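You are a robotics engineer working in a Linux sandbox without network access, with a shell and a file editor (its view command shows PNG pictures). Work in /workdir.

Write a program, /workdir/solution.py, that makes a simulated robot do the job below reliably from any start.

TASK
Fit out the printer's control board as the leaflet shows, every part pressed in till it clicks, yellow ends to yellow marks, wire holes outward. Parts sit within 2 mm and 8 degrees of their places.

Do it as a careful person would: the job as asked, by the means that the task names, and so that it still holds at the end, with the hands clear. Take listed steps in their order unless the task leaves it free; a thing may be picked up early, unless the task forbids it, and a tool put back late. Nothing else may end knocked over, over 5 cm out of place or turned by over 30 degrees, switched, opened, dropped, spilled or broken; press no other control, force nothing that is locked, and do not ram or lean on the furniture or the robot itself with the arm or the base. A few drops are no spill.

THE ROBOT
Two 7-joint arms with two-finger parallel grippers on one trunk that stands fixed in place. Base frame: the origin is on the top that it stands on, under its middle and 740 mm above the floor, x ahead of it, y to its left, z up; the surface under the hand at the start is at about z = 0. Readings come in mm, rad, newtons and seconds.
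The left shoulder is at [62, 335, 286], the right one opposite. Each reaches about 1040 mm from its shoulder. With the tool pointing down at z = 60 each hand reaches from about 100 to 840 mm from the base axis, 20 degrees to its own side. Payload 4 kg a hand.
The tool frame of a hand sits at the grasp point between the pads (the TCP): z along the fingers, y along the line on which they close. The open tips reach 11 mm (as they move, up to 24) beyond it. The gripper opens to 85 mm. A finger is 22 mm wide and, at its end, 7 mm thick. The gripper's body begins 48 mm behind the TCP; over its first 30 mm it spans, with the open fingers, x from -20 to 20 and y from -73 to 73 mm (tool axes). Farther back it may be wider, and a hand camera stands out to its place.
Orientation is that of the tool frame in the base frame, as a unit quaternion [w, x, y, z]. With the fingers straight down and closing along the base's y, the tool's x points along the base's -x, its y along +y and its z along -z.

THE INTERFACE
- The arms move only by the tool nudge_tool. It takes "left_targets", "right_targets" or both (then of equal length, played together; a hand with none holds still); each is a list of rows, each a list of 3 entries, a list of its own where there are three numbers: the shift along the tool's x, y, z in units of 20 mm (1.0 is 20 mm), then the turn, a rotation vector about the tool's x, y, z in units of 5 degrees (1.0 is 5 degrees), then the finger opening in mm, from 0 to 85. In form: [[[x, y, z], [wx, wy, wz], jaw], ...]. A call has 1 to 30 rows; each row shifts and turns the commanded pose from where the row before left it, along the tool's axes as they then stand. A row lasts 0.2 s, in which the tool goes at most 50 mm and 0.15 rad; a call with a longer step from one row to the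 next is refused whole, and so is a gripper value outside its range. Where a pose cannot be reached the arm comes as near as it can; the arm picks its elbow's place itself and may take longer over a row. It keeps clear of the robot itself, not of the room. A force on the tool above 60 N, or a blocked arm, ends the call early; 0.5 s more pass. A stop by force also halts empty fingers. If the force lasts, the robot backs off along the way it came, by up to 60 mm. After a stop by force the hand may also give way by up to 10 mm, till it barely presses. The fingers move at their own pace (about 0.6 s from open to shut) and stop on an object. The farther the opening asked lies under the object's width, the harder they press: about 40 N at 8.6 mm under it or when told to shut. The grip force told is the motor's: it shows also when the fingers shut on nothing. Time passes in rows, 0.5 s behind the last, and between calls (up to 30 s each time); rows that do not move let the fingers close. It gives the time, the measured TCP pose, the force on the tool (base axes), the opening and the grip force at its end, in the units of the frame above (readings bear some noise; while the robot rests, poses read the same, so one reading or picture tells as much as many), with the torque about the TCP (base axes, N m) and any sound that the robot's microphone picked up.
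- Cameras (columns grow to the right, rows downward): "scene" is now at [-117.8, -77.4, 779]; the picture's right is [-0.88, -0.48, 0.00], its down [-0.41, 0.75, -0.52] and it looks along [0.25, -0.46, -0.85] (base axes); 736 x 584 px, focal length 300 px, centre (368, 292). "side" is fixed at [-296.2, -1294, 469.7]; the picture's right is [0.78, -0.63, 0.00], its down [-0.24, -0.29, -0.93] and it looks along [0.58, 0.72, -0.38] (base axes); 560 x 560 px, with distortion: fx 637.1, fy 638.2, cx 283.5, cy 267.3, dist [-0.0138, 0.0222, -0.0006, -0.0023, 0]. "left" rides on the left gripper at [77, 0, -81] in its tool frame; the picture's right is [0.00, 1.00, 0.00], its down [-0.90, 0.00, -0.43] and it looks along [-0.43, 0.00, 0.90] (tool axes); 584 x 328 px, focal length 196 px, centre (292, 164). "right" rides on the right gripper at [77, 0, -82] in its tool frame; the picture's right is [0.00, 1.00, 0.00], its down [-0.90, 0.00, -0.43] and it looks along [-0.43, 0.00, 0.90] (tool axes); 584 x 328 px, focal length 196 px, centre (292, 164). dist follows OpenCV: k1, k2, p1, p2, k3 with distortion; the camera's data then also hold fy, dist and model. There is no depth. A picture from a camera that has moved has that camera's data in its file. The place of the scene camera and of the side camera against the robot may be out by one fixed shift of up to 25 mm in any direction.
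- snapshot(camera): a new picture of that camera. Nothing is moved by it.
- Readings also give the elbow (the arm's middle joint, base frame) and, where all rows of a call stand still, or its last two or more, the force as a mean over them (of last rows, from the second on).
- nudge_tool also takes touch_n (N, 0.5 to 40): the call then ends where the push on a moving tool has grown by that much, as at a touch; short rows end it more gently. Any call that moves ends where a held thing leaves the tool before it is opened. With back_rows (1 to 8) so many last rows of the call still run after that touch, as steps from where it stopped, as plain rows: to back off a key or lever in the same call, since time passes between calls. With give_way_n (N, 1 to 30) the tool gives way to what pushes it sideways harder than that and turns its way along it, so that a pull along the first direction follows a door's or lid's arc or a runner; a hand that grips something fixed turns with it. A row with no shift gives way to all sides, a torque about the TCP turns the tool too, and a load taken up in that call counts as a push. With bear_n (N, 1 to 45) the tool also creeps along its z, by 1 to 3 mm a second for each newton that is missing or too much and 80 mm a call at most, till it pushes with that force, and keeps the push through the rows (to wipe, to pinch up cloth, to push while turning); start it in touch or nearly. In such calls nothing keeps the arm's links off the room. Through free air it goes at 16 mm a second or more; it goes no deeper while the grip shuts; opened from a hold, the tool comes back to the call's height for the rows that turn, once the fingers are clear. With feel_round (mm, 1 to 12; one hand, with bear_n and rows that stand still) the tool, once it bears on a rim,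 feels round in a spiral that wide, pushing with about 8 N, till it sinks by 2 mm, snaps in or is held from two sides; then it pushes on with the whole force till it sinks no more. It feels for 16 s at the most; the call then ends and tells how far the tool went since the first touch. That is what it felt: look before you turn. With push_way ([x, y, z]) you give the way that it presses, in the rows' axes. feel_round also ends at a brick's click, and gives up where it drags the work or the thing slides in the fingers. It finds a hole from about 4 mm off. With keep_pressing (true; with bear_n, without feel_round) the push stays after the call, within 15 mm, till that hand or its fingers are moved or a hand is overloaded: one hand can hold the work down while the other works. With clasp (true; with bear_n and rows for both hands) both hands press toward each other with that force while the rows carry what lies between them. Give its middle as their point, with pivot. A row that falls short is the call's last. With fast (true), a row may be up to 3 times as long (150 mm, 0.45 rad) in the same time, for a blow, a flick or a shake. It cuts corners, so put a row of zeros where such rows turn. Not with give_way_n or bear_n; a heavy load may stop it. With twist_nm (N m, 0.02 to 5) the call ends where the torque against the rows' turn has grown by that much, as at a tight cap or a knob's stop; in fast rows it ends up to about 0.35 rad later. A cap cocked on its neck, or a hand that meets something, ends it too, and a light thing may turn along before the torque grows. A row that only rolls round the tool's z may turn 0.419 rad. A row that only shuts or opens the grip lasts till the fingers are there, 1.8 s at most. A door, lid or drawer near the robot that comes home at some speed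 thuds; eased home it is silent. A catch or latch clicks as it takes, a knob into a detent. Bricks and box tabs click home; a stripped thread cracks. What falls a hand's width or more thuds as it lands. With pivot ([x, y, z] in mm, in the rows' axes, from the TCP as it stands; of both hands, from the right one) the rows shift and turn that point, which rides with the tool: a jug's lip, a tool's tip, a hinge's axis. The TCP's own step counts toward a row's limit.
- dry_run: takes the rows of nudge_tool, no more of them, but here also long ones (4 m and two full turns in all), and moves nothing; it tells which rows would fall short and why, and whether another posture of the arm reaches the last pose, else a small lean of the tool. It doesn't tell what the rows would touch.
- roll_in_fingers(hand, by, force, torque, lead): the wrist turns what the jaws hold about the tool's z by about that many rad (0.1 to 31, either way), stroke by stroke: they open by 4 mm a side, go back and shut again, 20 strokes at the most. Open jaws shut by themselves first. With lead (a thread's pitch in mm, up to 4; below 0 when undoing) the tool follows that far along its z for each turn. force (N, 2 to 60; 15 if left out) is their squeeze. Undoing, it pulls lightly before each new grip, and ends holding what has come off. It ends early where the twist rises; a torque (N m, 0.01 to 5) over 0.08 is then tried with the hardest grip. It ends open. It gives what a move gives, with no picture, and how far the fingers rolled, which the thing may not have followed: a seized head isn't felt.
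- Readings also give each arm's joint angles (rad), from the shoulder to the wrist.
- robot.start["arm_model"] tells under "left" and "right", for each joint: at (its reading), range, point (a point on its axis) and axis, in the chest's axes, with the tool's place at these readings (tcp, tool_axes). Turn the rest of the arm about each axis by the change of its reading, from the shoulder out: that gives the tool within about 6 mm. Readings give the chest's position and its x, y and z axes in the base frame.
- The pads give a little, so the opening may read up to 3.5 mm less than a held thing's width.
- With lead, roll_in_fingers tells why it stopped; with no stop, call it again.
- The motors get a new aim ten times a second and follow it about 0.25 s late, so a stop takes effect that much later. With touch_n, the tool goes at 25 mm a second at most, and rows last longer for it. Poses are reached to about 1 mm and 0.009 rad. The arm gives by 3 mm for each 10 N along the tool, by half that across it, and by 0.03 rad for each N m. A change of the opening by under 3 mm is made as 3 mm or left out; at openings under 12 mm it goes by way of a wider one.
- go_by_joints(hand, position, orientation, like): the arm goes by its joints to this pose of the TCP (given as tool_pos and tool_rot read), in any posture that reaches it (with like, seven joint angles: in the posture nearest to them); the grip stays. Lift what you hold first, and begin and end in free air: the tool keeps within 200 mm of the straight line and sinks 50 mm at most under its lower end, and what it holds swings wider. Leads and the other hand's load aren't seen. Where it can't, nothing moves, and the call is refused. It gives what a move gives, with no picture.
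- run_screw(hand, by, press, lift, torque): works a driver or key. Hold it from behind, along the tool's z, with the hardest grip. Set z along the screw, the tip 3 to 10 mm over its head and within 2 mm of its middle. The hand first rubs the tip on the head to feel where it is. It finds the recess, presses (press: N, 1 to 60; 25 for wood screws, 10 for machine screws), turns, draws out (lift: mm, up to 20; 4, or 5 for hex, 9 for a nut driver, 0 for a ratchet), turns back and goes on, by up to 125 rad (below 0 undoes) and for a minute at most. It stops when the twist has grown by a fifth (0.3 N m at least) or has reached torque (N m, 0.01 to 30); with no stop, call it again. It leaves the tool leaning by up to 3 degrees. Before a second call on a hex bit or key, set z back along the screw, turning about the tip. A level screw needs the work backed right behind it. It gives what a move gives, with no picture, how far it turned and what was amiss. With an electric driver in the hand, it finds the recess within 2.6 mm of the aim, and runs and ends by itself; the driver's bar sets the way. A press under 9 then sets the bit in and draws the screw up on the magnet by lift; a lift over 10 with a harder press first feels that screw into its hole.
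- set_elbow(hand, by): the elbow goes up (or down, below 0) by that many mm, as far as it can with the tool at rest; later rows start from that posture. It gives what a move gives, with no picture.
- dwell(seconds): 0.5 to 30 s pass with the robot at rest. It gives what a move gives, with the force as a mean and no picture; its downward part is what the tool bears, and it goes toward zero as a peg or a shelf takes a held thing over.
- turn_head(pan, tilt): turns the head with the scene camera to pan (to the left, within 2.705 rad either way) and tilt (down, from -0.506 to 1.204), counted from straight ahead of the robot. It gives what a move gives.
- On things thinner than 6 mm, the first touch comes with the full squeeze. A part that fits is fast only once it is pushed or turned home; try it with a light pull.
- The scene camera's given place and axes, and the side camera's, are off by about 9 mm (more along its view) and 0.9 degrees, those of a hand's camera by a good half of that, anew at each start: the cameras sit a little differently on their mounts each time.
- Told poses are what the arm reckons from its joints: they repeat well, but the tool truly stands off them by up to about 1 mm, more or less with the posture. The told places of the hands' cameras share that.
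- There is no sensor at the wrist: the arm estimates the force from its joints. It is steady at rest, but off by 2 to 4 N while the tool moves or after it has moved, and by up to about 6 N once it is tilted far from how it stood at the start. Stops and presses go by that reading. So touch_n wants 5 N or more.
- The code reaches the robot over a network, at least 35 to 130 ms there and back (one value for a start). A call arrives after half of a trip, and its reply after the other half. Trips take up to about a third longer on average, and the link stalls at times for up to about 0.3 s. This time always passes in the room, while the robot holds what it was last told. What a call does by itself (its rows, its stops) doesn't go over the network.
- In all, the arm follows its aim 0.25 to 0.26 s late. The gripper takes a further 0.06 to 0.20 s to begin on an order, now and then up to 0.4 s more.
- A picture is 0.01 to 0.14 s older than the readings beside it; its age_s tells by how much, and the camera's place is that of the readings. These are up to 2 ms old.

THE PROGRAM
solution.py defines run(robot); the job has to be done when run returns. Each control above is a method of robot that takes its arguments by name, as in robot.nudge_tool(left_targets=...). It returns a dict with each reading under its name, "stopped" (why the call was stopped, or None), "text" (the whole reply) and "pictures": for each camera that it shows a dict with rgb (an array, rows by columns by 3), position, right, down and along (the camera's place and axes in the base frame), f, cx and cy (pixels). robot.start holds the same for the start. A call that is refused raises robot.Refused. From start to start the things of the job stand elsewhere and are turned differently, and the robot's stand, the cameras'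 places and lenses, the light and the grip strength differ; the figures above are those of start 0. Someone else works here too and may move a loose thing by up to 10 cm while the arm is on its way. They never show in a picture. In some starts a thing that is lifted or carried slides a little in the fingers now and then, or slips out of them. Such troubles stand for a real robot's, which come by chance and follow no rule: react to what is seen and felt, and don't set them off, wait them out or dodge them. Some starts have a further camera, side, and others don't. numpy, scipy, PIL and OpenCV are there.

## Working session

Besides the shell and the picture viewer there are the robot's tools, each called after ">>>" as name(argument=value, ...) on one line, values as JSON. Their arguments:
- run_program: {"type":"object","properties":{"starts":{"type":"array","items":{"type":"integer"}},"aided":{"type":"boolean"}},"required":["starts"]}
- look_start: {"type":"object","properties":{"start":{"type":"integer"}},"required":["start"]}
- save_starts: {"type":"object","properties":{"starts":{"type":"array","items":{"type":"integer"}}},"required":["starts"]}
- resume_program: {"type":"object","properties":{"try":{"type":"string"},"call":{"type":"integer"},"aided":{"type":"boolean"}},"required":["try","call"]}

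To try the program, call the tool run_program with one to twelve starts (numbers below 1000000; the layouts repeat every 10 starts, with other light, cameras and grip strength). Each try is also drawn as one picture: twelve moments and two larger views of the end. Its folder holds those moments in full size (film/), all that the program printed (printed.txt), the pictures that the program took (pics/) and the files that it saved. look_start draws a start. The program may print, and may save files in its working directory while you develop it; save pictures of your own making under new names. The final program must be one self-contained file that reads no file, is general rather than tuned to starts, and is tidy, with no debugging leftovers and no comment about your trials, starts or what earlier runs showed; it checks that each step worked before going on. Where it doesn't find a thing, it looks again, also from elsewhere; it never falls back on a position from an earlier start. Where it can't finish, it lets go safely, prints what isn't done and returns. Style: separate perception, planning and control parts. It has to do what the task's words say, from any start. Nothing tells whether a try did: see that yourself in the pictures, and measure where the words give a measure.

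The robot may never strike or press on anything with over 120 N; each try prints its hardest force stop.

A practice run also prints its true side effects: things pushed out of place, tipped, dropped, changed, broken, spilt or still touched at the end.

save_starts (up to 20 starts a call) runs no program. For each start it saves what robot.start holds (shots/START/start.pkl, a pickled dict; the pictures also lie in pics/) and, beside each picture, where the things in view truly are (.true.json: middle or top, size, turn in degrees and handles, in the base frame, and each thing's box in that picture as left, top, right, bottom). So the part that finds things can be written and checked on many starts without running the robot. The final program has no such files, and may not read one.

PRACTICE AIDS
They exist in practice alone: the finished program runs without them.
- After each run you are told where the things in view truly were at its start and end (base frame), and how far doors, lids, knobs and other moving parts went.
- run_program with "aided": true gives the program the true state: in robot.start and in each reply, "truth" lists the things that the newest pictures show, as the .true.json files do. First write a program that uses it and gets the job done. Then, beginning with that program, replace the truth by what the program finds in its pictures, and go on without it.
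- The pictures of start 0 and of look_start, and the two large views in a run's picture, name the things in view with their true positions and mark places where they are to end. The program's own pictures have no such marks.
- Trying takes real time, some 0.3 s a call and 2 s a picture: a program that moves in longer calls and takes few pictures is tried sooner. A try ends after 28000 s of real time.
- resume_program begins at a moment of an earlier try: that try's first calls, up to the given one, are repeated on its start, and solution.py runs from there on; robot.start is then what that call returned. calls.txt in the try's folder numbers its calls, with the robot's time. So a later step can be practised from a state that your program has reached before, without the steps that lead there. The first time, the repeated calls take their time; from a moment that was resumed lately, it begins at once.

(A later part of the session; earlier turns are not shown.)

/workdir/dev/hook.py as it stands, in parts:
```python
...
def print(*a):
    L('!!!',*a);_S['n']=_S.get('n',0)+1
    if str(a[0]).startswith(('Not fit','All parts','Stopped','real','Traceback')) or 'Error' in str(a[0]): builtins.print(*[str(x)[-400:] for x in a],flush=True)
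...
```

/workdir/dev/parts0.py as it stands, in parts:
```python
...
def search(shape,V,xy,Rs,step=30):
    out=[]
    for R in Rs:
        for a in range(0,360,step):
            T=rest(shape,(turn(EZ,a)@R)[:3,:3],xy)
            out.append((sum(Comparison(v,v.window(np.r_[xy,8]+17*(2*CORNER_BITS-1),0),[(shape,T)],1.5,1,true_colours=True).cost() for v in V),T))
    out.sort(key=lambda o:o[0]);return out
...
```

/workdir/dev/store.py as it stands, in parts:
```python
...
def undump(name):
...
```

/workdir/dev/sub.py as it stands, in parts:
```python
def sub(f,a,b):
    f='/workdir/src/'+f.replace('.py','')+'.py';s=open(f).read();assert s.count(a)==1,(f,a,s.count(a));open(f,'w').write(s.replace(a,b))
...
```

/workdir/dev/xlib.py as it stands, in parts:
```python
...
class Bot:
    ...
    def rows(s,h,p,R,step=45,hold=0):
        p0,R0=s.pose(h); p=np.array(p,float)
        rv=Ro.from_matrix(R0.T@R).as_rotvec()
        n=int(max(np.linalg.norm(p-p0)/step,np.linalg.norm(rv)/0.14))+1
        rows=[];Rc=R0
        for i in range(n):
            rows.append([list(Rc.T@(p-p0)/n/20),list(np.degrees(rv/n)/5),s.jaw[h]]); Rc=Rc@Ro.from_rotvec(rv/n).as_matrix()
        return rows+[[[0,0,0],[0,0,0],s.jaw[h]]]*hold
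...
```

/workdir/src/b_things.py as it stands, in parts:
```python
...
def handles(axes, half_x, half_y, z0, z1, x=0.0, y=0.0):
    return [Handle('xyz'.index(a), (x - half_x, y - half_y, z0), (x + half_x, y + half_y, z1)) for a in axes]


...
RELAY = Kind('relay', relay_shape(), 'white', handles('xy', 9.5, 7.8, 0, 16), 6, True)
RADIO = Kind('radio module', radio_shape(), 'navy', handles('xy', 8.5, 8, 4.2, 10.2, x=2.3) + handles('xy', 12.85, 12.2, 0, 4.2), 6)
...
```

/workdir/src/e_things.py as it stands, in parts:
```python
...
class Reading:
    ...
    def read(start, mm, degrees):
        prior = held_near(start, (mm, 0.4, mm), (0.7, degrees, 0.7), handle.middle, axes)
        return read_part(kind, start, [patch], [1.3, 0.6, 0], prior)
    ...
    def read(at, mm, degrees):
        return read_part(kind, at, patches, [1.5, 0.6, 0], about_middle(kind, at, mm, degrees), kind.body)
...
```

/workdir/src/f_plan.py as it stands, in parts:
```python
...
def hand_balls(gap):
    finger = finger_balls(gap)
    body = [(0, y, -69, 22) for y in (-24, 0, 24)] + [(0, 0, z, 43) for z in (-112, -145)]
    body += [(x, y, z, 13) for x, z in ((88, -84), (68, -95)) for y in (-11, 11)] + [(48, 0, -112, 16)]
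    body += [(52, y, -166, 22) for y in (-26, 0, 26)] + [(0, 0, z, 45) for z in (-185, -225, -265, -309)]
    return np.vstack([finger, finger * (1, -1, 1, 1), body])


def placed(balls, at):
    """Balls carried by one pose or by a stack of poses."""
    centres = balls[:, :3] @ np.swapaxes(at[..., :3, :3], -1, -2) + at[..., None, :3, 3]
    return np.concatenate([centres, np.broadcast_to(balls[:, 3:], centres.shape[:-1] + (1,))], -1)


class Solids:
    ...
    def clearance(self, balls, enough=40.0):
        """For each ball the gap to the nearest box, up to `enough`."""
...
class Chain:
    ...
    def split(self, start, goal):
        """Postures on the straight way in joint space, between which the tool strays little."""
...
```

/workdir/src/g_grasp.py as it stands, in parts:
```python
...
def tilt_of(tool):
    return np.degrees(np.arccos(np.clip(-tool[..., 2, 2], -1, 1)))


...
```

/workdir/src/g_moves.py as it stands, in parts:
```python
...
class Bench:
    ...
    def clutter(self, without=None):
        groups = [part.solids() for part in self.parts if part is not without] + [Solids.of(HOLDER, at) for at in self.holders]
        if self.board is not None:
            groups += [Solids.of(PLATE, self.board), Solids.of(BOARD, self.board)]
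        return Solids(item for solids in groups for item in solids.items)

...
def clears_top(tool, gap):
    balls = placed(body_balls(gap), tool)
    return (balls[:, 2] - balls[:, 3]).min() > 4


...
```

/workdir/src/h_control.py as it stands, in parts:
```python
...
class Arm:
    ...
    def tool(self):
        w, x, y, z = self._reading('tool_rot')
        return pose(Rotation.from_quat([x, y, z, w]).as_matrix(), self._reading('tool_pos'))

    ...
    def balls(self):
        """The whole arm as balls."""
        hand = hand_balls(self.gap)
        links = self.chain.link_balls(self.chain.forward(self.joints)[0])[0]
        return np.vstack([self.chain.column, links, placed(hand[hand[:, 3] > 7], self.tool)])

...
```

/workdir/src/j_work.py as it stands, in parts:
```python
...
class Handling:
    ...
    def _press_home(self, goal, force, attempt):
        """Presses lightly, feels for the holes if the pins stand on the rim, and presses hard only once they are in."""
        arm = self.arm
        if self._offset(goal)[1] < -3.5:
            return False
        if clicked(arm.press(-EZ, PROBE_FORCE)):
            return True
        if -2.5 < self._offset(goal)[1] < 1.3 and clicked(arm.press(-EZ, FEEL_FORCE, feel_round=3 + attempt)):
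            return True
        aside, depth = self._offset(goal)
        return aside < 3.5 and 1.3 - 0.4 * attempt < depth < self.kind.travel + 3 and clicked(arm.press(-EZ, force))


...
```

```bash
cd /workdir/dev && cat > t_stop.py <<'E'
from load import *
import re
Z=np.array([-50,-62,-75,-88,-100,-112,-125,-145,-165,-185]);rows=[]
for d in sorted(glob.glob('/workdir/runs/01[78]_*')):
    Ls=open(d+'/log.txt').read().split('\n')
    for i,l in enumerate(Ls):
        m=re.match(r' MOVE (d\d+_plan)',l)
        if not m: continue
        try: o=undump(f'{d}/{m[1]}.pkl')
        except Exception as e: continue
        mv=[x for x in o if isinstance(x,Move)]
        if not mv: continue
        mv=mv[0];tool=mv.start@mv.grasp.tool
        bench=[x for x in o if isinstance(x,Bench)];part=[x for x in o if isinstance(x,Part)]
        if not bench: continue
        out='';stops=[]
        for k in Ls[i+1:]:
            if 'grip<' in k: out='grip';break
            if k.startswith('!!!') or k.startswith(' MOVE'): out='round' if 'round' in k else '';break
            if 'stopped in row' in k: stops.append(np.array(re.search(r'\[(.*?)\]',k)[1].split(),float))
        if not out: continue
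        if stops: tool[:3,3]=stops[0]
        cl=bench[0].clutter(part[0])
        b=placed(np.c_[0*Z,0*Z,Z,0*Z].astype(float),tool);c=np.minimum(cl.clearance(b,150),b[:,2])
        hb=hand_balls(mv.grasp.handle.width+12);hb=hb[hb[:,3]>0];cc=cl.clearance(placed(hb,tool))
        if stops or out=='round' or c[4:7].min()<62: rows.append((out+str(len(stops)),c[5],f"{d[-11:]} {m[1][:4]} {mv.hand[0]} tilt {tilt_of(tool):.0f} xz {tool[2,0]:.2f} {c.round()} tab {b[5,2]:.0f} {hb[cc.argmin()].round()} {cc.min():.1f}"))
for r in sorted(rows): print(r[0],r[2])
E
python3 t_stop.py | cut -c1-170
```

```text
grip0 018_start13 d005 r tilt 64 xz 0.90 [25. 25. 30. 36. 42. 49. 55. 62. 63. 65.] tab 71 [ -9. -55. -62.  11.] 2.1
grip0 018_start19 d010 r tilt 64 xz 0.90 [44. 49. 55. 53. 50. 50. 52. 61. 67. 74.] tab 71 [   0.    0. -112.   43.] 7.2
grip0 017_start10 d166 l tilt 67 xz 0.92 [33. 32. 35. 41. 46. 51. 60. 75. 86. 94.] tab 65 [   0.    0. -112.   43.] 8.9
grip0 018_start17 d014 r tilt 68 xz 0.93 [39. 44. 48. 48. 49. 51. 53. 60. 69. 77.] tab 62 [   0.    0. -112.   43.] 8.2
grip0 018_start11 d234 r tilt 50 xz 0.77 [43. 38. 37. 40. 45. 52. 60. 74. 86. 96.] tab 97 [  0. -24. -69.  22.] 8.0
grip0 017_start10 d087 r tilt 66 xz 0.91 [42. 47. 47. 46. 48. 53. 59. 69. 82. 97.] tab 67 [ -9.  55. -62.  11.] 9.1
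grip0 017_start17 d056 r tilt 69 xz 0.93 [38. 42. 47. 50. 50. 53. 56. 62. 71. 78.] tab 60 [ -9. -50. -85.  14.] 9.8
grip0 018_start14 d025 r tilt 68 xz 0.93 [39. 44. 49. 51. 51. 53. 54. 57. 63. 72.] tab 62 [   0.    0. -112.   43.] 10.6
grip0 017_start13 d038 r tilt 60 xz 0.86 [25. 29. 36. 42. 48. 55. 63. 72. 74. 78.] tab 79 [ -9. -55. -62.  11.] 5.8
grip0 017_start14 d018 r tilt 68 xz 0.93 [39. 44. 49. 52. 53. 55. 58. 62. 69. 78.] tab 63 [   0.    0. -112.   43.] 12.2
grip0 017_start18 d218 l tilt 47 xz 0.73 [ 55.  53.  52.  50.  52.  55.  62.  74.  88. 104.] tab 104 [   0.    0. -112.   43.] 12.9
grip0 017_start19 d254 r tilt 62 xz 0.88 [46. 52. 58. 57. 55. 55. 58. 67. 74. 81.] tab 75 [   0.    0. -112.   43.] 12.8
grip0 018_start14 d058 r tilt 56 xz 0.83 [50. 52. 53. 53. 54. 55. 60. 70. 82. 92.] tab 88 [   0.    0. -112.   43.] 12.8
grip0 017_start10 d111 l tilt 64 xz 0.90 [ 43.  45.  44.  45.  50.  56.  62.  74.  89. 102.] tab 70 [ -9.  37. -27.   8.] 10.1
grip0 017_start17 d005 r tilt 60 xz 0.87 [47. 53. 60. 56. 55. 56. 61. 70. 80. 90.] tab 78 [   0.    0. -112.   43.] 14.0
grip0 018_start10 d076 r tilt 64 xz 0.90 [ 44.  47.  45.  47.  51.  56.  63.  74.  88. 103.] tab 71 [ -9.  37. -27.   8.] 12.8
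grip0 018_start12 d016 r tilt 68 xz 0.93 [39. 44. 49. 52. 54. 56. 59. 64. 71. 82.] tab 62 [ -9.  37. -27.   8.] 6.7
grip0 018_start13 d019 r tilt 68 xz 0.93 [39. 44. 49. 53. 54. 56. 52. 52. 58. 65.] tab 62 [   0.    0. -145.   43.] 9.6
grip0 017_start11 d080 r tilt 68 xz 0.93 [39. 43. 48. 53. 56. 57. 59. 63. 73. 76.] tab 62 [   0.    0. -112.   43.] 14.5
grip0 017_start17 d089 l tilt 56 xz 0.83 [40. 41. 45. 50. 54. 57. 62. 71. 82. 93.] tab 87 [   0.    0. -112.   43.] 14.1
grip0 018_start12 d026 r tilt 68 xz 0.93 [39. 44. 49. 53. 55. 57. 60. 65. 72. 82.] tab 62 [ -9.  37. -27.   8.] 7.9
grip0 017_start19 d150 r tilt 59 xz 0.85 [48. 55. 61. 64. 60. 58. 57. 62. 72. 83.] tab 81 [ -9.  40. -27.   8.] 8.4
grip0 017_start18 d212 l tilt 70 xz 0.94 [37. 41. 45. 50. 54. 58. 63. 69. 76. 83.] tab 58 [-5. 20.  0.  6.] 40.0
grip0 017_start13 d309 l tilt 70 xz 0.94 [37. 41. 45. 50. 54. 58. 63. 69. 76. 83.] tab 58 [ -9.  55. -62.  11.] 10.6
grip0 017_start10 d136 l tilt 63 xz 0.89 [ 37.  37.  41.  47.  53.  59.  67.  82.  97. 107.] tab 73 [ -9.  40. -27.   8.] 12.1
grip0 017_start14 d182 r tilt 51 xz 0.78 [46. 45. 44. 47. 52. 59. 67. 81. 93. 97.] tab 95 [ -9.  40. -27.   8.] 14.3
grip0 018_start14 d063 r tilt 68 xz 0.93 [39. 44. 49. 53. 57. 59. 62. 66. 72. 79.] tab 62 [ -9. -37. -27.   8.] 11.1
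grip0 017_start12 d168 r tilt 70 xz 0.94 [38. 43. 47. 52. 56. 60. 64. 71. 78. 85.] tab 60 [ -9.  55. -62.  11.] 11.7
grip0 018_start14 d171 l tilt 66 xz 0.91 [41. 46. 51. 57. 58. 60. 62. 69. 66. 61.] tab 66 [ -9.  55. -62.  11.] 14.2
grip0 018_start15 d100 l tilt 63 xz 0.89 [45. 50. 50. 52. 55. 60. 65. 75. 84. 93.] tab 73 [   0.    0. -112.   43.] 17.1
grip0 017_start11 d022 l tilt 69 xz 0.93 [38. 43. 47. 52. 56. 61. 65. 73. 80. 87.] tab 61 [  5. -19.   0.   6.] 36.0
grip0 017_start13 d021 r tilt 52 xz 0.79 [ 49.  55.  54.  54.  57.  61.  68.  79.  92. 106.] tab 95 [ -9. -41. -27.   8.] 4.4
grip0 018_start11 d204 r tilt 54 xz 0.81 [34. 35. 39. 46. 53. 61. 70. 76. 81. 89.] tab 92 [  0.  24. -69.  22.] 13.4
grip0 017_start17 d071 r tilt 68 xz 0.93 [39. 43. 48. 53. 57. 62. 66. 74. 81. 89.] tab 62 [-5. 19.  0.  6.] 40.0
grip0 017_start13 d140 r tilt 68 xz 0.93 [39. 43. 48. 53. 57. 62. 67. 74. 81. 89.] tab 62 [-5. 19.  0.  6.] 40.0
grip0 017_start10 d035 r tilt 68 xz 0.93 [39. 43. 48. 53. 57. 62. 67. 74. 81. 89.] tab 62 [ -9. -55. -62.  11.] 11.0
grip0 017_start13 d063 r tilt 68 xz 0.93 [39. 43. 48. 53. 57. 62. 67. 74. 82. 89.] tab 62 [-5. 19.  0.  6.] 40.0
grip0 017_start14 d253 l tilt 66 xz 0.91 [41. 46. 51. 57. 59. 62. 65. 71. 77. 83.] tab 67 [ -9.  38. -27.   8.] 10.9
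grip0 018_start13 d023 r tilt 52 xz 0.79 [ 49.  48.  51.  55.  57.  62.  68.  80.  93. 106.] tab 96 [ -9. -41. -27.   8.] 4.5
grip0 017_start18 d045 r tilt 68 xz 0.93 [39. 43. 48. 53. 58. 62. 67. 74. 82. 89.] tab 62 [ -9.  37. -27.   8.] 10.2
grip0 017_start17 d024 r tilt 68 xz 0.93 [39. 43. 48. 53. 58. 62. 67. 74. 82. 89.] tab 62 [  9. -55. -62.  11.] 26.3
grip0 018_start11 d045 l tilt 68 xz 0.93 [39. 43. 48. 53. 58. 62. 67. 74. 82. 89.] tab 62 [  5. -19.   0.   6.] 36.6
grip0 017_start13 d149 r tilt 68 xz 0.93 [39. 43. 48. 53. 58. 62. 67. 74. 82. 89.] tab 62 [-5. 19.  0.  6.] 40.0
grip0 017_start11 d011 r tilt 68 xz 0.93 [39. 43. 48. 53. 58. 62. 67. 74. 82. 89.] tab 62 [-5. 19.  0.  6.] 40.0
grip0 018_start17 d043 r tilt 68 xz 0.93 [39. 43. 48. 53. 58. 62. 67. 75. 82. 90.] tab 62 [-5. 19.  0.  6.] 40.0
grip0 018_start10 d050 r tilt 68 xz 0.93 [39. 43. 48. 53. 58. 62. 67. 75. 82. 89.] tab 62 [ -9. -37. -27.   8.] 19.2
grip0 017_start18 d061 r tilt 68 xz 0.93 [39. 43. 48. 53. 58. 62. 67. 75. 82. 90.] tab 62 [-5. 19.  0.  6.] 40.0
grip0 018_start17 d024 r tilt 68 xz 0.93 [39. 44. 48. 53. 58. 62. 67. 75. 82. 90.] tab 62 [ -9. -37. -27.   8.] 23.8
grip0 018_start18 d067 r tilt 68 xz 0.93 [39. 44. 49. 53. 58. 62. 67. 75. 82. 90.] tab 62 [ -9.  37. -27.   8.] 12.1
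grip0 018_start15 d021 r tilt 68 xz 0.93 [39. 44. 49. 53. 58. 62. 67. 75. 82. 90.] tab 62 [ -9.  55. -62.  11.] 13.6
grip0 018_start11 d010 r tilt 68 xz 0.93 [39. 44. 49. 53. 58. 62. 67. 75. 82. 90.] tab 62 [-5. 19.  0.  6.] 40.0
grip0 017_start15 d059 r tilt 68 xz 0.93 [39. 44. 49. 53. 58. 62. 67. 75. 82. 90.] tab 62 [ -9. -37. -27.   8.] 15.1
grip0 018_start15 d043 r tilt 68 xz 0.93 [39. 44. 49. 53. 58. 62. 67. 75. 82. 90.] tab 62 [  9.  37. -27.   8.] 32.6
grip0 017_start13 d027 r tilt 68 xz 0.93 [39. 44. 48. 53. 58. 62. 67. 75. 82. 90.] tab 62 [-5. 19.  0.  6.] 40.0
grip0 018_start17 d058 r tilt 68 xz 0.93 [39. 44. 49. 53. 58. 62. 67. 75. 82. 90.] tab 62 [-5. 19.  0.  6.] 40.0
grip0 018_start15 d065 r tilt 68 xz 0.93 [39. 44. 49. 53. 58. 62. 67. 75. 82. 90.] tab 62 [ -9.  55. -62.  11.] 12.1
grip0 018_start18 d022 r tilt 68 xz 0.93 [39. 44. 49. 53. 58. 62. 67. 75. 82. 90.] tab 62 [ -9.  37. -27.   8.] 11.3
grip0 018_start15 d032 l tilt 68 xz 0.93 [39. 44. 49. 53. 58. 62. 67. 75. 82. 90.] tab 62 [ -9.  55. -62.  11.] 12.8
grip0 017_start15 d022 l tilt 68 xz 0.93 [39. 44. 49. 53. 58. 62. 67. 75. 82. 90.] tab 62 [ -9.  55. -62.  11.] 13.0
grip0 017_start18 d028 r tilt 68 xz 0.93 [39. 44. 49. 53. 58. 62. 67. 75. 82. 90.] tab 62 [ -9.  37. -27.   8.] 10.8
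grip0 017_start12 d039 r tilt 68 xz 0.93 [39. 44. 49. 53. 58. 62. 67. 75. 82. 90.] tab 62 [  9. -37. -27.   8.] 37.8
grip0 017_start15 d093 r tilt 68 xz 0.93 [39. 44. 49. 54. 58. 63. 67. 75. 82. 90.] tab 63 [ -9. -55. -62.  11.] 39.8
grip0 017_start13 d054 r tilt 68 xz 0.93 [39. 44. 49. 54. 58. 63. 67. 75. 83. 90.] tab 63 [-5. 19.  0.  6.] 40.0
grip0 017_start10 d053 r tilt 68 xz 0.93 [39. 44. 49. 54. 58. 63. 68. 75. 83. 90.] tab 63 [  6.  23. -10.   7.] 12.0
grip0 017_start15 d152 l tilt 67 xz 0.92 [31. 32. 37. 45. 54. 64. 70. 78. 86. 90.] tab 65 [-12. -23. -22.   8.] 7.7
grip0 017_start14 d142 r tilt 67 xz 0.92 [40. 45. 50. 55. 59. 64. 69. 77. 85. 93.] tab 64 [ -9.  56. -62.  11.] 18.2
grip0 017_start12 d123 r tilt 67 xz 0.92 [40. 45. 50. 55. 60. 65. 70. 78. 86. 94.] tab 65 [ -9.  56. -62.  11.] 13.8
grip0 018_start14 d108 r tilt 67 xz 0.92 [40. 45. 50. 55. 60. 65. 70. 69. 73. 82.] tab 65 [ -9. -56. -62.  11.] 21.4
grip0 018_start11 d140 l tilt 67 xz 0.92 [40. 45. 50. 55. 60. 65. 70. 78. 86. 91.] tab 65 [ -9.  40. -27.   8.] 26.2
grip0 018_start14 d113 r tilt 67 xz 0.92 [40. 45. 50. 55. 60. 65. 70. 78. 86. 94.] tab 65 [ -9.  56. -62.  11.] 17.7
grip0 018_start16 d110 l tilt 67 xz 0.92 [40. 45. 50. 55. 60. 65. 70. 78. 86. 94.] tab 65 [ -9.  56. -62.  11.] 30.8
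grip0 017_start17 d119 r tilt 55 xz 0.82 [ 37.  41.  46.  52.  58.  65.  75.  91. 108. 120.] tab 88 [ -9. -40. -27.   8.] 14.7
grip0 017_start17 d137 r tilt 55 xz 0.82 [ 38.  41.  47.  53.  58.  65.  75.  90. 108. 121.] tab 88 [ -9. -40. -27.   8.] 15.1
grip0 017_start19 d088 r tilt 56 xz 0.83 [ 34.  38.  45.  51.  58.  65.  71.  81.  92. 104.] tab 87 [ -9.  55. -62.  11.] 16.9
grip0 018_start16 d092 l tilt 55 xz 0.82 [ 44.  44.  47.  53.  59.  65.  73.  83.  95. 106.] tab 88 [ -9.  56. -62.  11.] 9.2
grip0 017_start18 d142 r tilt 60 xz 0.87 [ 42.  45.  49.  55.  60.  66.  72.  82.  92. 102.] tab 78 [-12.  21. -22.   8.] 8.0
grip0 018_start15 d197 r tilt 54 xz 0.81 [ 22.  29.  37.  46.  56.  66.  77.  95. 113. 132.] tab 90 [-12.  25. -23.   8.] 4.3
grip0 018_start16 d101 l tilt 55 xz 0.82 [ 43.  44.  48.  54.  60.  66.  73.  83.  95. 106.] tab 88 [ -9.  56. -62.  11.] 9.2
grip0 017_start19 d239 l tilt 66 xz 0.92 [41. 46. 51. 56. 61. 66. 71. 79. 88. 96.] tab 66 [-5. 20.  0.  6.] 40.0
grip0 017_start13 d207 r tilt 55 xz 0.82 [ 52.  55.  54.  56.  61.  67.  75.  88. 100. 115.] tab 88 [ -9.  40. -27.   8.] 16.8
grip0 018_start15 d202 r tilt 38 xz 0.62 [ 23.  28.  37.  47.  57.  67.  78.  96. 112. 127.] tab 117 [-12. -25. -23.   8.] 4.2
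grip0 017_start12 d079 r tilt 56 xz 0.83 [ 32.  36.  44.  53.  61.  69.  74.  85.  97. 109.] tab 87 [ -9. -37. -27.   8.] 8.7
grip1 017_start13 d012 r tilt 64 xz 0.90 [37. 38. 43. 48. 54. 59. 65. 73. 82. 91.] tab 72 [   0.    0. -112.   43.] 16.5
grip1 018_start10 d031 r tilt 64 xz 0.90 [32. 37. 43. 48. 54. 59. 64. 73. 82. 93.] tab 72 [   0.    0. -112.   43.] 16.3
grip1 018_start18 d011 r tilt 64 xz 0.90 [37. 38. 42. 48. 53. 59. 64. 73. 75. 80.] tab 72 [   0.    0. -112.   43.] 16.1
grip1 017_start12 d015 l tilt 45 xz 0.70 [102. 111. 120. 129. 138. 145. 150. 150. 150. 150.] tab 182 [-5. 19.  0.  6.] 40.0
round0 018_start11 d114 l tilt 59 xz 0.85 [ 29.  32.  37.  44.  50.  57.  65.  80.  96. 106.] tab 81 [  0.   0. -69.  22.] 13.1
round0 017_start13 d099 r tilt 47 xz -0.72 [ 61.  69.  78.  87.  95. 103. 112. 126. 140. 150.] tab 103 [-5. 19.  0.  6.] 40.0
round1 017_start14 d178 r tilt 54 xz 0.81 [44. 42. 41. 44. 50. 57. 65. 78. 86. 90.] tab 93 [ -9.  56. -62.  11.] 12.5
round2 017_start19 d020 r tilt 60 xz 0.87 [54. 53. 54. 55. 53. 53. 57. 66. 77. 87.] tab 86 [   0.    0. -112.   43.] 10.7
round2 017_start19 d140 r tilt 63 xz 0.89 [62. 58. 53. 50. 51. 54. 60. 70. 81. 91.] tab 90 [   0.    0. -112.   43.] 11.9
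round2 017_start19 d145 l tilt 63 xz 0.89 [62. 60. 55. 52. 53. 55. 60. 70. 81. 91.] tab 90 [   0.    0. -112.   43.] 12.6
round2 018_start10 d059 l tilt 68 xz 0.93 [44. 42. 44. 48. 53. 57. 62. 69. 77. 84.] tab 70 [   0.    0. -112.   43.] 14.6
round2 018_start10 d018 l tilt 68 xz 0.93 [41. 41. 45. 50. 54. 58. 63. 71. 78. 86.] tab 72 [   0.    0. -112.   43.] 15.9
round2 018_start11 d041 l tilt 68 xz 0.93 [36. 40. 44. 49. 54. 58. 63. 71. 78. 86.] tab 72 [ -9.  37. -27.   8.] 12.2
round2 018_start11 d056 l tilt 68 xz 0.93 [36. 40. 44. 49. 54. 58. 63. 71. 78. 86.] tab 72 [ -9.  37. -27.   8.] 12.4
round2 018_start11 d063 l tilt 68 xz 0.93 [36. 39. 44. 49. 53. 58. 63. 70. 78. 86.] tab 71 [ -9.  37. -27.   8.] 11.8
round2 018_start15 d124 l tilt 67 xz 0.92 [46. 51. 51. 52. 54. 58. 62. 70. 78. 86.] tab 71 [   0.    0. -112.   43.] 15.1
round2 018_start16 d073 r tilt 67 xz 0.92 [37. 39. 43. 48. 53. 58. 63. 71. 79. 86.] tab 71 [ -9. -56. -62.  11.] 9.0
round2 017_start10 d067 l tilt 68 xz 0.93 [36. 41. 45. 50. 55. 59. 64. 71. 79. 90.] tab 72 [ -9.  37. -27.   8.] 13.4
round2 017_start10 d071 l tilt 68 xz 0.93 [36. 40. 45. 50. 55. 59. 64. 71. 79. 90.] tab 72 [-12.  20. -22.   8.] 12.0
round2 017_start19 d169 l tilt 67 xz 0.92 [35. 39. 44. 49. 54. 59. 64. 72. 80. 88.] tab 71 [   0.    0. -112.   43.] 16.4
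round2 018_start10 d055 l tilt 68 xz 0.93 [41. 41. 45. 50. 54. 59. 64. 71. 79. 86.] tab 72 [   0.    0. -112.   43.] 16.5
round2 018_start17 d063 l tilt 60 xz 0.87 [47. 48. 48. 51. 55. 59. 66. 75. 85. 96.] tab 95 [   0.    0. -112.   43.] 16.8
round2 018_start17 d072 l tilt 60 xz 0.87 [46. 47. 47. 50. 54. 59. 65. 75. 85. 96.] tab 94 [   0.    0. -112.   43.] 16.4
round2 018_start17 d076 l tilt 60 xz 0.87 [47. 48. 48. 51. 55. 59. 66. 75. 85. 96.] tab 94 [   0.    0. -112.   43.] 16.9
round2 017_start10 d025 l tilt 68 xz 0.93 [37. 41. 46. 51. 55. 60. 64. 72. 80. 91.] tab 72 [-12.  20. -22.   8.] 12.2
round2 017_start17 d080 l tilt 60 xz 0.87 [49. 50. 50. 53. 57. 61. 67. 76. 86. 97.] tab 95 [   0.    0. -112.   43.] 18.8
```

```bash
cd /workdir/dev && cat sub.py && python3 - <<'E'
from sub import *
sub('f_plan',"""    body += [(52, y, -166, 22)""","""    body += [(x, y, z, 11) for x, z in ((-41, -88), (-51, -112)) for y in (-12, 12)]
    body += [(52, y, -166, 22)""")
sub('g_moves',"return (balls[:, 2] - balls[:, 3]).min() > 4","return (balls[:, 2] - balls[:, 3]).min() > 3")
E
cd ..; W=150 dev/lg 18.15 880 950 | grep -v "^ view"; head -950 runs/018_start15/log.txt | grep MOVE | tail -1
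```

```text
def sub(f,a,b):
    f='/workdir/src/'+f.replace('.py','')+'.py';s=open(f).read();assert s.count(a)==1,(f,a,s.count(a));open(f,'w').write(s.replace(a,b))
def cut(f,a,b,new):
    f='/workdir/src/'+f.replace('.py','')+'.py';s=open(f).read();assert s.count(a)==1,(f,a,s.count(a));i=s.index(a);j=s.index(b,i+len(a)) if b else len(s);open(f,'w').write(s[:i]+new+s[j:])
 #700 1480 nu1 l [308.8 -233.2 126.8] F [-0.9 -0.6 -2.4] g 19.1 _check_hold<_insert
 HAND d103_hand 131 [0.3 0.4 0.5 -0.1 0.9 0.] expl 0.74 0.1s TRUE blade fuse d[0.2 0.1 0.2] yaw90.0 tilt31
 #702 1482 nu6 l [190.2 -433.9 89.2] F [-0.6 2.6 -2.5] g 19.1 _aim<_insert
 BOARD 132 [-0.2 -0.7 -0.5 0.2 0.1 -0.3] 0.3s
 #704 1484 nu4 l [191. -434.8 71.4] F [-0.3 2.2 -0.7] g 19.1 t11 feel_along<_aim
 BOARD 133 [-0.1 -0.9 -0. 0.1 -0. -0.2] 0.3s
 #706 1485 nu1 l [191.2 -434.8 71.2] F [-0.7 2.7 -1.7] g 19.1 t11 feel_along<_aim
 #707 1486 nu1 l [190.9 -434.6 69.1] F [0. 0.7 -0.8] g 19.1 t11 _aim<_insert
 #708 1487 nu1 l [190.8 -434.6 67.3] F [0.7 1.9 -0.3] g 19.1 t11 _aim<_insert
 depth -1.7 at [-0.4 0.4 8.2 0.2 0.2 -0.3]
 #709 1488 nu4 l [191.4 -437.3 63.9] F [0.6 6.6 11.1] g 19.1 {'bear_n': 15.0} press<press
 PRESS [0.6 -2.7 -3.4] 0.9deg None None
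 depth 1.4 at [0.3 -2.7 5.1 -0.7 -0.1 -0.4]
 depth 1.4 at [0.3 -2.7 5.1 -0.7 -0.1 -0.4]
 #710 1490 nu4 l [191.1 -443.5 59.3] F [0.2 6.4 24.5] g 19.1 {'bear_n': 34.0} press<press
 PRESS [-0.3 -6.2 -4.6] 1.4deg None None
 #711 1491 nu4 l [190.6 -436. 61.7] F [1.1 0.6 -2.2] g 19.1 _insert
 #712 1493 nu6 l [308.2 -233.3 127.2] F [0.3 -0.3 -1.2] g 19.1 _check_hold<_insert
 HAND d104_hand 134 [-0.8 -0. -0.4 -0.1 0.3 0.1] expl 0.59 0.1s TRUE blade fuse d[-0.7 2.1 5.4] yaw91.0 tilt65
 #714 1495 nu6 l [190.7 -433.3 88.2] F [-0.4 2. -3.6] g 19.1 _aim<_insert
 BOARD 135 [-0.1 -0.6 -0.3 0.2 0.1 -0.3] 0.3s
 #716 1497 nu4 l [191.6 -434.3 71.8] F [0.3 0.5 -1.] g 19.1 t11 feel_along<_aim
 BOARD 136 [-0.1 -0.7 -0.2 0.1 -0. -0.3] 0.4s
 #718 1498 nu1 l [191.4 -434.1 69.6] F [0.5 2.3 -1.2] g 19.1 t11 feel_along<_aim
 #719 1499 nu1 l [191.6 -434.1 67.3] F [-1. 2.8 -2.2] g 19.1 t11 _aim<_insert
 #720 1500 nu1 l [189.9 -433.9 67.] F [-0.6 3.3 -4.6] g 19.1 t11 _aim<_insert
 depth -2.4 at [-1.1 0.1 8.9 -0.2 -0.4 -0.2]
 #721 1502 nu4 l [190.5 -432.8 54.3] F [-1.1 10.4 11.2] g 19.1 {'bear_n': 15.0} press<press
 PRESS [0.6 1.1 -12.7] 0.4deg None None
 depth 10.1 at [-0.6 1.1 -3.6 -0.6 -0.3 -0.2]
 depth 10.1 at [-0.6 1.1 -3.6 -0.6 -0.3 -0.2]
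 #722 1503 nu5 l [190.5 -433.9 77.] F [0.3 1.6 -4.5] g 19.1 _insert
 #723 1505 nu6 l [308. -233. 127.6] F [-0.9 0.2 -2.9] g 19.1 _check_hold<_insert
 HAND d105_hand 137 [-0.4 -0.1 0. 0.1 -0.3 0.] expl 0.61 0.1s TRUE blade fuse d[-0. 3.3 4.7] yaw91.0 tilt66
 #725 1508 nu6 l [192.2 -433.2 87.2] F [1. 3.4 -0.2] g 19.1 _aim<_insert
 BOARD 138 [-0.1 -0.6 -0.4 0.2 0. -0.3] 0.3s
 #727 1511 nu4 l [191. -433.1 71.2] F [-1.8 0.1 -2.4] g 19.1 t11 feel_along<_aim
 BOARD 139 [-0.2 -1. -0.4 0.1 -0. -0.3] 0.4s
 #729 1512 nu1 l [190.6 -434.4 69.6] F [-0.5 -0.1 -1.8] g 19.1 t11 feel_along<_aim
 #730 1513 nu1 l [191.4 -433.8 67.8] F [0.6 -0.2 -3.1] g 19.1 t11 _aim<_insert
 #731 1514 nu1 l [190.8 -434.4 65.4] F [1.1 0.7 -3.5] g 19.1 t11 _aim<_insert
 depth -0.9 at [-0.5 -0.1 7.4 0.4 0.3 -0.2]
 #732 1515 nu4 l [190.7 -434.7 56.5] F [-2.5 10.2 13.1] g 19.1 {'bear_n': 15.0} press<press
 PRESS [-0.1 -0.3 -8.9] 0.6deg None None
 depth 7.8 at [-0.5 -0.6 -1.3 -0.2 0.1 -0.2]
 depth 7.8 at [-0.5 -0.6 -1.3 -0.2 0.1 -0.2]
 #733 1516 nu4 l [191. -435.6 55.4] F [-6.4 24.6 37.1] g 19.1 {'bear_n': 40.0} press<press
 PRESS [0.3 -0.9 -1.1] 0.9deg None None
 #734 1518 nu5 l [191.4 -434.6 55.2] F [-1.3 -0.5 -2.1] g 19.1 _insert
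 #735 1520 nu2 l [191.6 -434.6 125.3] F [0.2 2.5 -3.2] g 19.1 _lay_down<_put_back
 #739 1535 nu2 l [294. -318.5 46.4] F [2.9 -0.3 0.1] g 19.1 _lay_down<_put_back
 HAND d106_hand 140 [2.2 0.1 -2.6 0.1 44.9 0.1] expl 0.85 0.1s TRUE blade fuse d[-2.1 2. 6.7] yaw135.0 tilt129
 #741 1538 nu9 l [294.3 -318.2 24.2] F [2.3 2.3 -0.6] g 19.1 t10 feel_along<_lay_down
 #743 1541 nu5 l [273.5 -298.4 44.] F [1. 0.5 -1.6] g 30.8 _release<_r
!!! 10A: the 10 A fuse did not click in
 MOVE d100_plan 10A 10 A fuse [ 308.2 -332.4    2.3] left h0 tilt 63>24 cost 5.8 [1.9 3.4] SEAT 0.3s pad [-9.  0. 24.]
```

```bash
cd /workdir/dev && cat > t_press.py <<'E'
from load import *
import re,sys
def arr(s): return np.array(s.split(),float)
rows=[]
for d in sorted(glob.glob(f'/workdir/runs/{sys.argv[1]}_*')):
    Ls=open(d+'/log.txt').read().split('\n');cur=None
    for i,l in enumerate(Ls):
        m=re.match(r' MOVE (d\d+_plan)',l)
        if m:
            mv=[x for x in undump(f'{d}/{m[1]}.pkl') if isinstance(x,Move)];mv=mv[0] if mv else None;att=0;continue
        if l.startswith('  HAND'):
            m=re.search(r'expl (\S+).* d\[(.*?)\]',l);m2=re.search(r'\[(.*?)\]',l);he=(m[1],arr(m[2])-0) if m else ('',0)
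        if '_aim<' in l and ' nu' in l: cur=None;pend=True
        m=re.match(r'   depth (\S+) at \[(.*?)\]',l)
        if m and cur is None and mv and mv.seat and pend:
            tool=mv.end@mv.grasp.tool;pend=False
            cur=dict(run=d[-11:].replace('_start','.'),line=i,kind=mv.seat.label,h=mv.seat.kind.handles.index(mv.grasp.handle),hand=mv.hand[0],tilt=tilt_of(tool),dir=tool[:2,2]/max(1e-6,np.linalg.norm(tool[:2,2])),at=arr(m[2]),d0=float(m[1]),P=[],att=att,he=he,end=mv.end);att+=1;rows.append(cur)
        if cur and ' press<' in l:
            cur['P'].append([arr(re.search(r'F \[(.*?)\]',l)[1]),'r' if 'feel_round' in l else 'p'])
        if cur and l.startswith('  PRESS'):
            cur['P'][-1]+=[arr(re.search(r'\[(.*?)\]',l)[1]),'snap' in l,re.search(r'(\S+)deg',l)[1]]
order=dict(zip('X Y Z1 Z2 E 20A 15A 10A RELAY RADIO FAN'.split()+['HOT END','BED','POWER','FANS'],[0]*5+[1]*3+[2,3,4,4,4,4,5]))
for r in sorted(rows,key=lambda r:(order[r['kind']],r['h'],r['hand'])):
    if len(sys.argv)>2 and str(order[r['kind']]) not in sys.argv[2]: continue
    u=r['dir'];s=''
    for p in r['P']:
        if len(p)<4: s+=' lost';continue
        s+=f" |{p[1]} {p[2][:2]@u:4.1f} {p[2][0]*-u[1]+p[2][1]*u[0]:4.1f} {p[2][2]:4.1f} F{p[0][:2]@u:3.0f},{p[0][2]:2.0f}{'*' if p[3] else ''}"
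    print(f"{r['run'][1:]}:{r['line']:<4} {r['kind'][:5]:5} h{r['h']}{r['hand']}{r['att']} t{r['tilt']:2.0f} az{np.degrees(np.arctan2(u[1],u[0])):4.0f} xy {r['at'][0]:4.1f} {r['at'][1]:4.1f} d{r['d0']:4.1f}{s}")
E
python3 t_press.py 018 1235
```

```text
18.10:1017 15A   h0l0 t32 az -90 xy  0.2 -0.0 d-2.3 |p -0.0  0.1 -2.6 F -8,12 |r -6.5  0.3 -3.4 F  2,10
18.10:1039 15A   h0l1 t32 az -90 xy -0.2 -0.0 d-2.4 |p -0.4  0.8 -2.8 F -6,14 |r -3.8 -1.7 -3.9 F  4,10 |p -0.1  0.6 -4.3 F -9,30*
18.11:1024 15A   h0l0 t32 az -90 xy  0.2 -0.8 d-1.7 |p  2.0  0.3 -7.6 F  0, 7 |p  1.8  0.7 -3.5 F-12,27
18.11:1047 15A   h0l1 t32 az -90 xy -0.5  0.2 d-1.9 |p  1.7  0.8 -7.9 F  1, 9 |p  3.6 -0.2 -2.6 F-10,28
18.11:1069 15A   h0l2 t32 az -90 xy  0.5  1.2 d-1.0 |p  1.5  0.6 -2.2 F -7,12 |r -0.7 -0.6 -6.6 F  1, 1 |p  1.6  0.2 -2.8 F-12,23*
18.11:1143 10A   h0l0 t20 az -90 xy -0.2  0.5 d-1.7 |p  0.4  0.7 -3.1 F -6,13 |p  7.9 -0.2 -5.7 F -2,23
18.11:1163 10A   h0l1 t20 az -90 xy -0.0  0.4 d-2.0 |p  0.1 -0.2 -11.8 F -7,13
18.11:1181 10A   h0l2 t20 az -90 xy -0.2 -0.0 d-1.3 |p  0.4  0.1 -10.4 F -6,13 |p  0.3  0.1 -0.9 F-23,37
18.11:1252 10A   h0l0 t40 az -90 xy  0.2 -0.1 d-1.6 |p  1.7  0.3 -2.8 F -5,12 |r -4.0 -0.6 -6.2 F  2, 2*
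18.15:807  15A   h0l0 t32 az -90 xy  0.7 -0.0 d-2.0 |p  1.4 -0.4 -3.1 F -8,11 |r -3.1  1.1 -7.3 F -2,-1*
18.15:893  10A   h0l0 t24 az -90 xy -0.4  0.4 d-1.7 |p  2.7  0.6 -3.4 F -7,11 |p  6.2 -0.3 -4.6 F -6,24
18.15:913  10A   h0l1 t24 az -90 xy -1.1  0.1 d-2.4 |p -1.1  0.6 -12.7 F-10,11
18.15:931  10A   h0l2 t24 az -90 xy -0.5 -0.1 d-0.9 |p  0.3 -0.1 -8.9 F-10,13 |p  0.9  0.3 -1.1 F-25,37
18.15:1011 10A   h0l0 t40 az -90 xy  0.6  0.3 d-2.1 |p  2.1 -0.7 -4.9 F -7,12 |p  3.4  0.3 -2.7 F-13,28
18.15:1031 10A   h0l1 t40 az -90 xy  0.0  0.3 d-2.3 |p -0.3 -0.2 -9.4 F-11,11 |p  1.6  0.3 -1.6 F-21,30
18.15:1051 10A   h0l2 t40 az -90 xy  1.3  0.2 d-1.8 |p -0.3 -0.0 -8.7 F-12,13 |p  0.8 -0.1 -1.1 F-25,37
18.15:1118 10A   h0l0 t48 az -90 xy -0.4 -0.4 d-2.3 |p  1.1  0.8 -6.1 F -8,10 |p  3.5 -0.2 -3.2 F-16,27
18.15:1139 10A   h0l1 t48 az -90 xy -0.1  0.2 d-2.0 |p  0.3  0.3 -11.3 F-14,11 |p  0.0 -0.5 -0.6 F-29,32
18.15:1159 10A   h0l2 t48 az -90 xy -0.6 -0.7 d-1.8 |p  0.7  0.5 -9.9 F -8,12 |p  3.7  0.1 -3.4 F-15,30
18.15:1270 10A   h0l0 t48 az -90 xy -0.2 -0.2 d-2.0 |p  1.9  0.2 -4.0 F -8, 9 |p  2.4  0.2 -1.6 F-16,31
18.16:724  15A   h0l0 t32 az -90 xy  0.5 -1.4 d-1.4 |p  1.9  0.0 -7.9 F -2, 9
18.16:742  15A   h0l1 t32 az -90 xy -0.1  0.2 d-1.8 |p  1.4  0.0 -4.1 F -5,11 |p  4.8 -0.2 -6.1 F -6,26
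18.16:764  15A   h0l2 t32 az -90 xy  0.3 -0.4 d-1.8 |p  0.8  0.4 -3.8 F -7,13 |p  1.3 -0.2 -2.9 F-17,36
18.16:851  15A   h0l0 t32 az -90 xy  0.3  0.1 d-2.1 |p  1.6 -0.1 -2.5 F -7,12 |r -5.4 -1.3 -7.0 F  1, 1*
18.16:923  10A   h0l0 t20 az -90 xy  0.6  0.2 d-1.8 |p  0.4  0.2 -2.7 F -7,14 |r -4.9 -1.6 -4.8 F  1, 3 |p  3.1  0.7 -4.7 F-10,21*
18.10:940  20A   h0r0 t32 az  90 xy -0.4 -0.1 d-1.4 |p -0.1  0.0 -4.2 F  0,13 |p -0.7  0.0 -6.0 F -1,27*
18.11:850  20A   h0r0 t44 az  90 xy -0.2  0.7 d-2.3 |p -0.3  0.7 -4.3 F -3,12 |p  0.3 -0.1 -5.9 F -4,28*
18.12:599  20A   h0r0 t32 az -90 xy  1.0  0.1 d-1.7 |p -0.6 -0.5 -3.2 F -2,14 |p  0.1  0.0 -6.9 F -2,28*
18.12:637  15A   h0r0 t40 az -90 xy  0.6  0.1 d-2.3 |p -0.1 -0.8 -4.7 F -0,12 |p -0.6  0.5 -4.4 F -2,31*
18.14:705  20A   h0r0 t52 az -90 xy  0.0  0.3 d-1.4 |p -0.2  0.0 -3.1 F -0,12 |p -1.0  0.0 -7.6 F -2,29*
18.14:771  15A   h0r0 t20 az -90 xy  0.3  0.3 d-1.2 |p -0.3  0.6 -2.7 F  1,14 |r  1.3  0.5 -2.2 F  4,11 |p -2.1 -0.9 -5.9 F  2,26*
18.14:830  10A   h0r0 t20 az -90 xy -0.9  0.1 d-1.7 |p -0.1  0.7 -4.9 F  1,13 |p -2.0 -0.0 -7.9 F -1,24*
18.15:721  20A   h0r0 t40 az  90 xy  0.2 -0.2 d-1.6 |p -0.1 -0.0 -5.6 F -1,13 |p -1.2 -0.1 -6.4 F -2,27*
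18.16:624  20A   h0r0 t32 az  90 xy  0.5  0.1 d-1.1 |p -0.4 -0.7 -4.0 F -2,11 |p -0.5  0.3 -7.8 F -3,23*
18.17:821  20A   h0r0 t32 az -90 xy -0.1  0.5 d-1.3 |p -0.1  0.2 -4.1 F -2,12 |p -0.2  0.3 -6.2 F -2,29*
18.11:1669 RELAY h0l0 t52 az -90 xy -0.5  0.7 d-1.6 |p  3.5  0.1 -1.7 F -2,13 |r -1.6  0.8 -2.3 F -2, 9 |p  4.8  1.0 -1.2 F -8,24
18.11:1701 RELAY h0l1 t52 az -90 xy -0.6 -0.1 d-1.6 |p -0.8  0.2 -5.0 F-10,13 |p  5.6  0.1 -1.6 F-13,27
18.11:1732 RELAY h0l2 t52 az -90 xy  0.6  0.5 d-1.2 |p  1.9 -0.4 -7.4 F -1,10 |p  2.3  0.4 -2.2 F-13,28
18.11:1821 RELAY h0r0 t36 az  90 xy -0.9 -0.1 d-2.1 |p -0.5  1.0 -4.0 F -1,11 |p -0.7 -0.0 -4.2 F -1,31*
18.14:1068 RELAY h0r0 t52 az -90 xy -0.1 -0.9 d-1.7 |p -0.3  0.0 -2.6 F -1,12 |r -0.6 -0.7 -3.2 F  0,-1 |p -0.4  0.1 -2.4 F -3,32*
18.15:1380 RELAY h0r0 t36 az  90 xy -0.1 -0.1 d-2.0 |p -0.4  0.3 -4.4 F -1,12 |p -0.4 -0.4 -3.6 F -1,33*
18.11:1870 RADIO h1r0 t12 az 180 xy  0.2 -0.5 d-1.6 |p  0.0 -0.6 -4.4 F  2,13 |p -0.1 -0.0 -5.2 F  2,31*
18.14:1121 RADIO h2r0 t24 az -90 xy  0.0 -0.2 d-1.4 |p -0.0  0.5 -4.3 F -0,11 |p  0.0 -0.1 -4.3 F -1,32*
18.15:1444 RADIO h2r0 t24 az  90 xy  0.2 -0.5 d-1.1 |p  0.1 -0.1 -4.8 F  0,12 |p  0.4  0.1 -3.9 F  2,31*
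18.15:1860 FANS  h0r0 t 8 az  90 xy -0.2 -0.5 d-1.3 |p  0.3  0.0 -9.9 F  5,16 |p  0.4 -0.4 -0.9 F  7,33*
```

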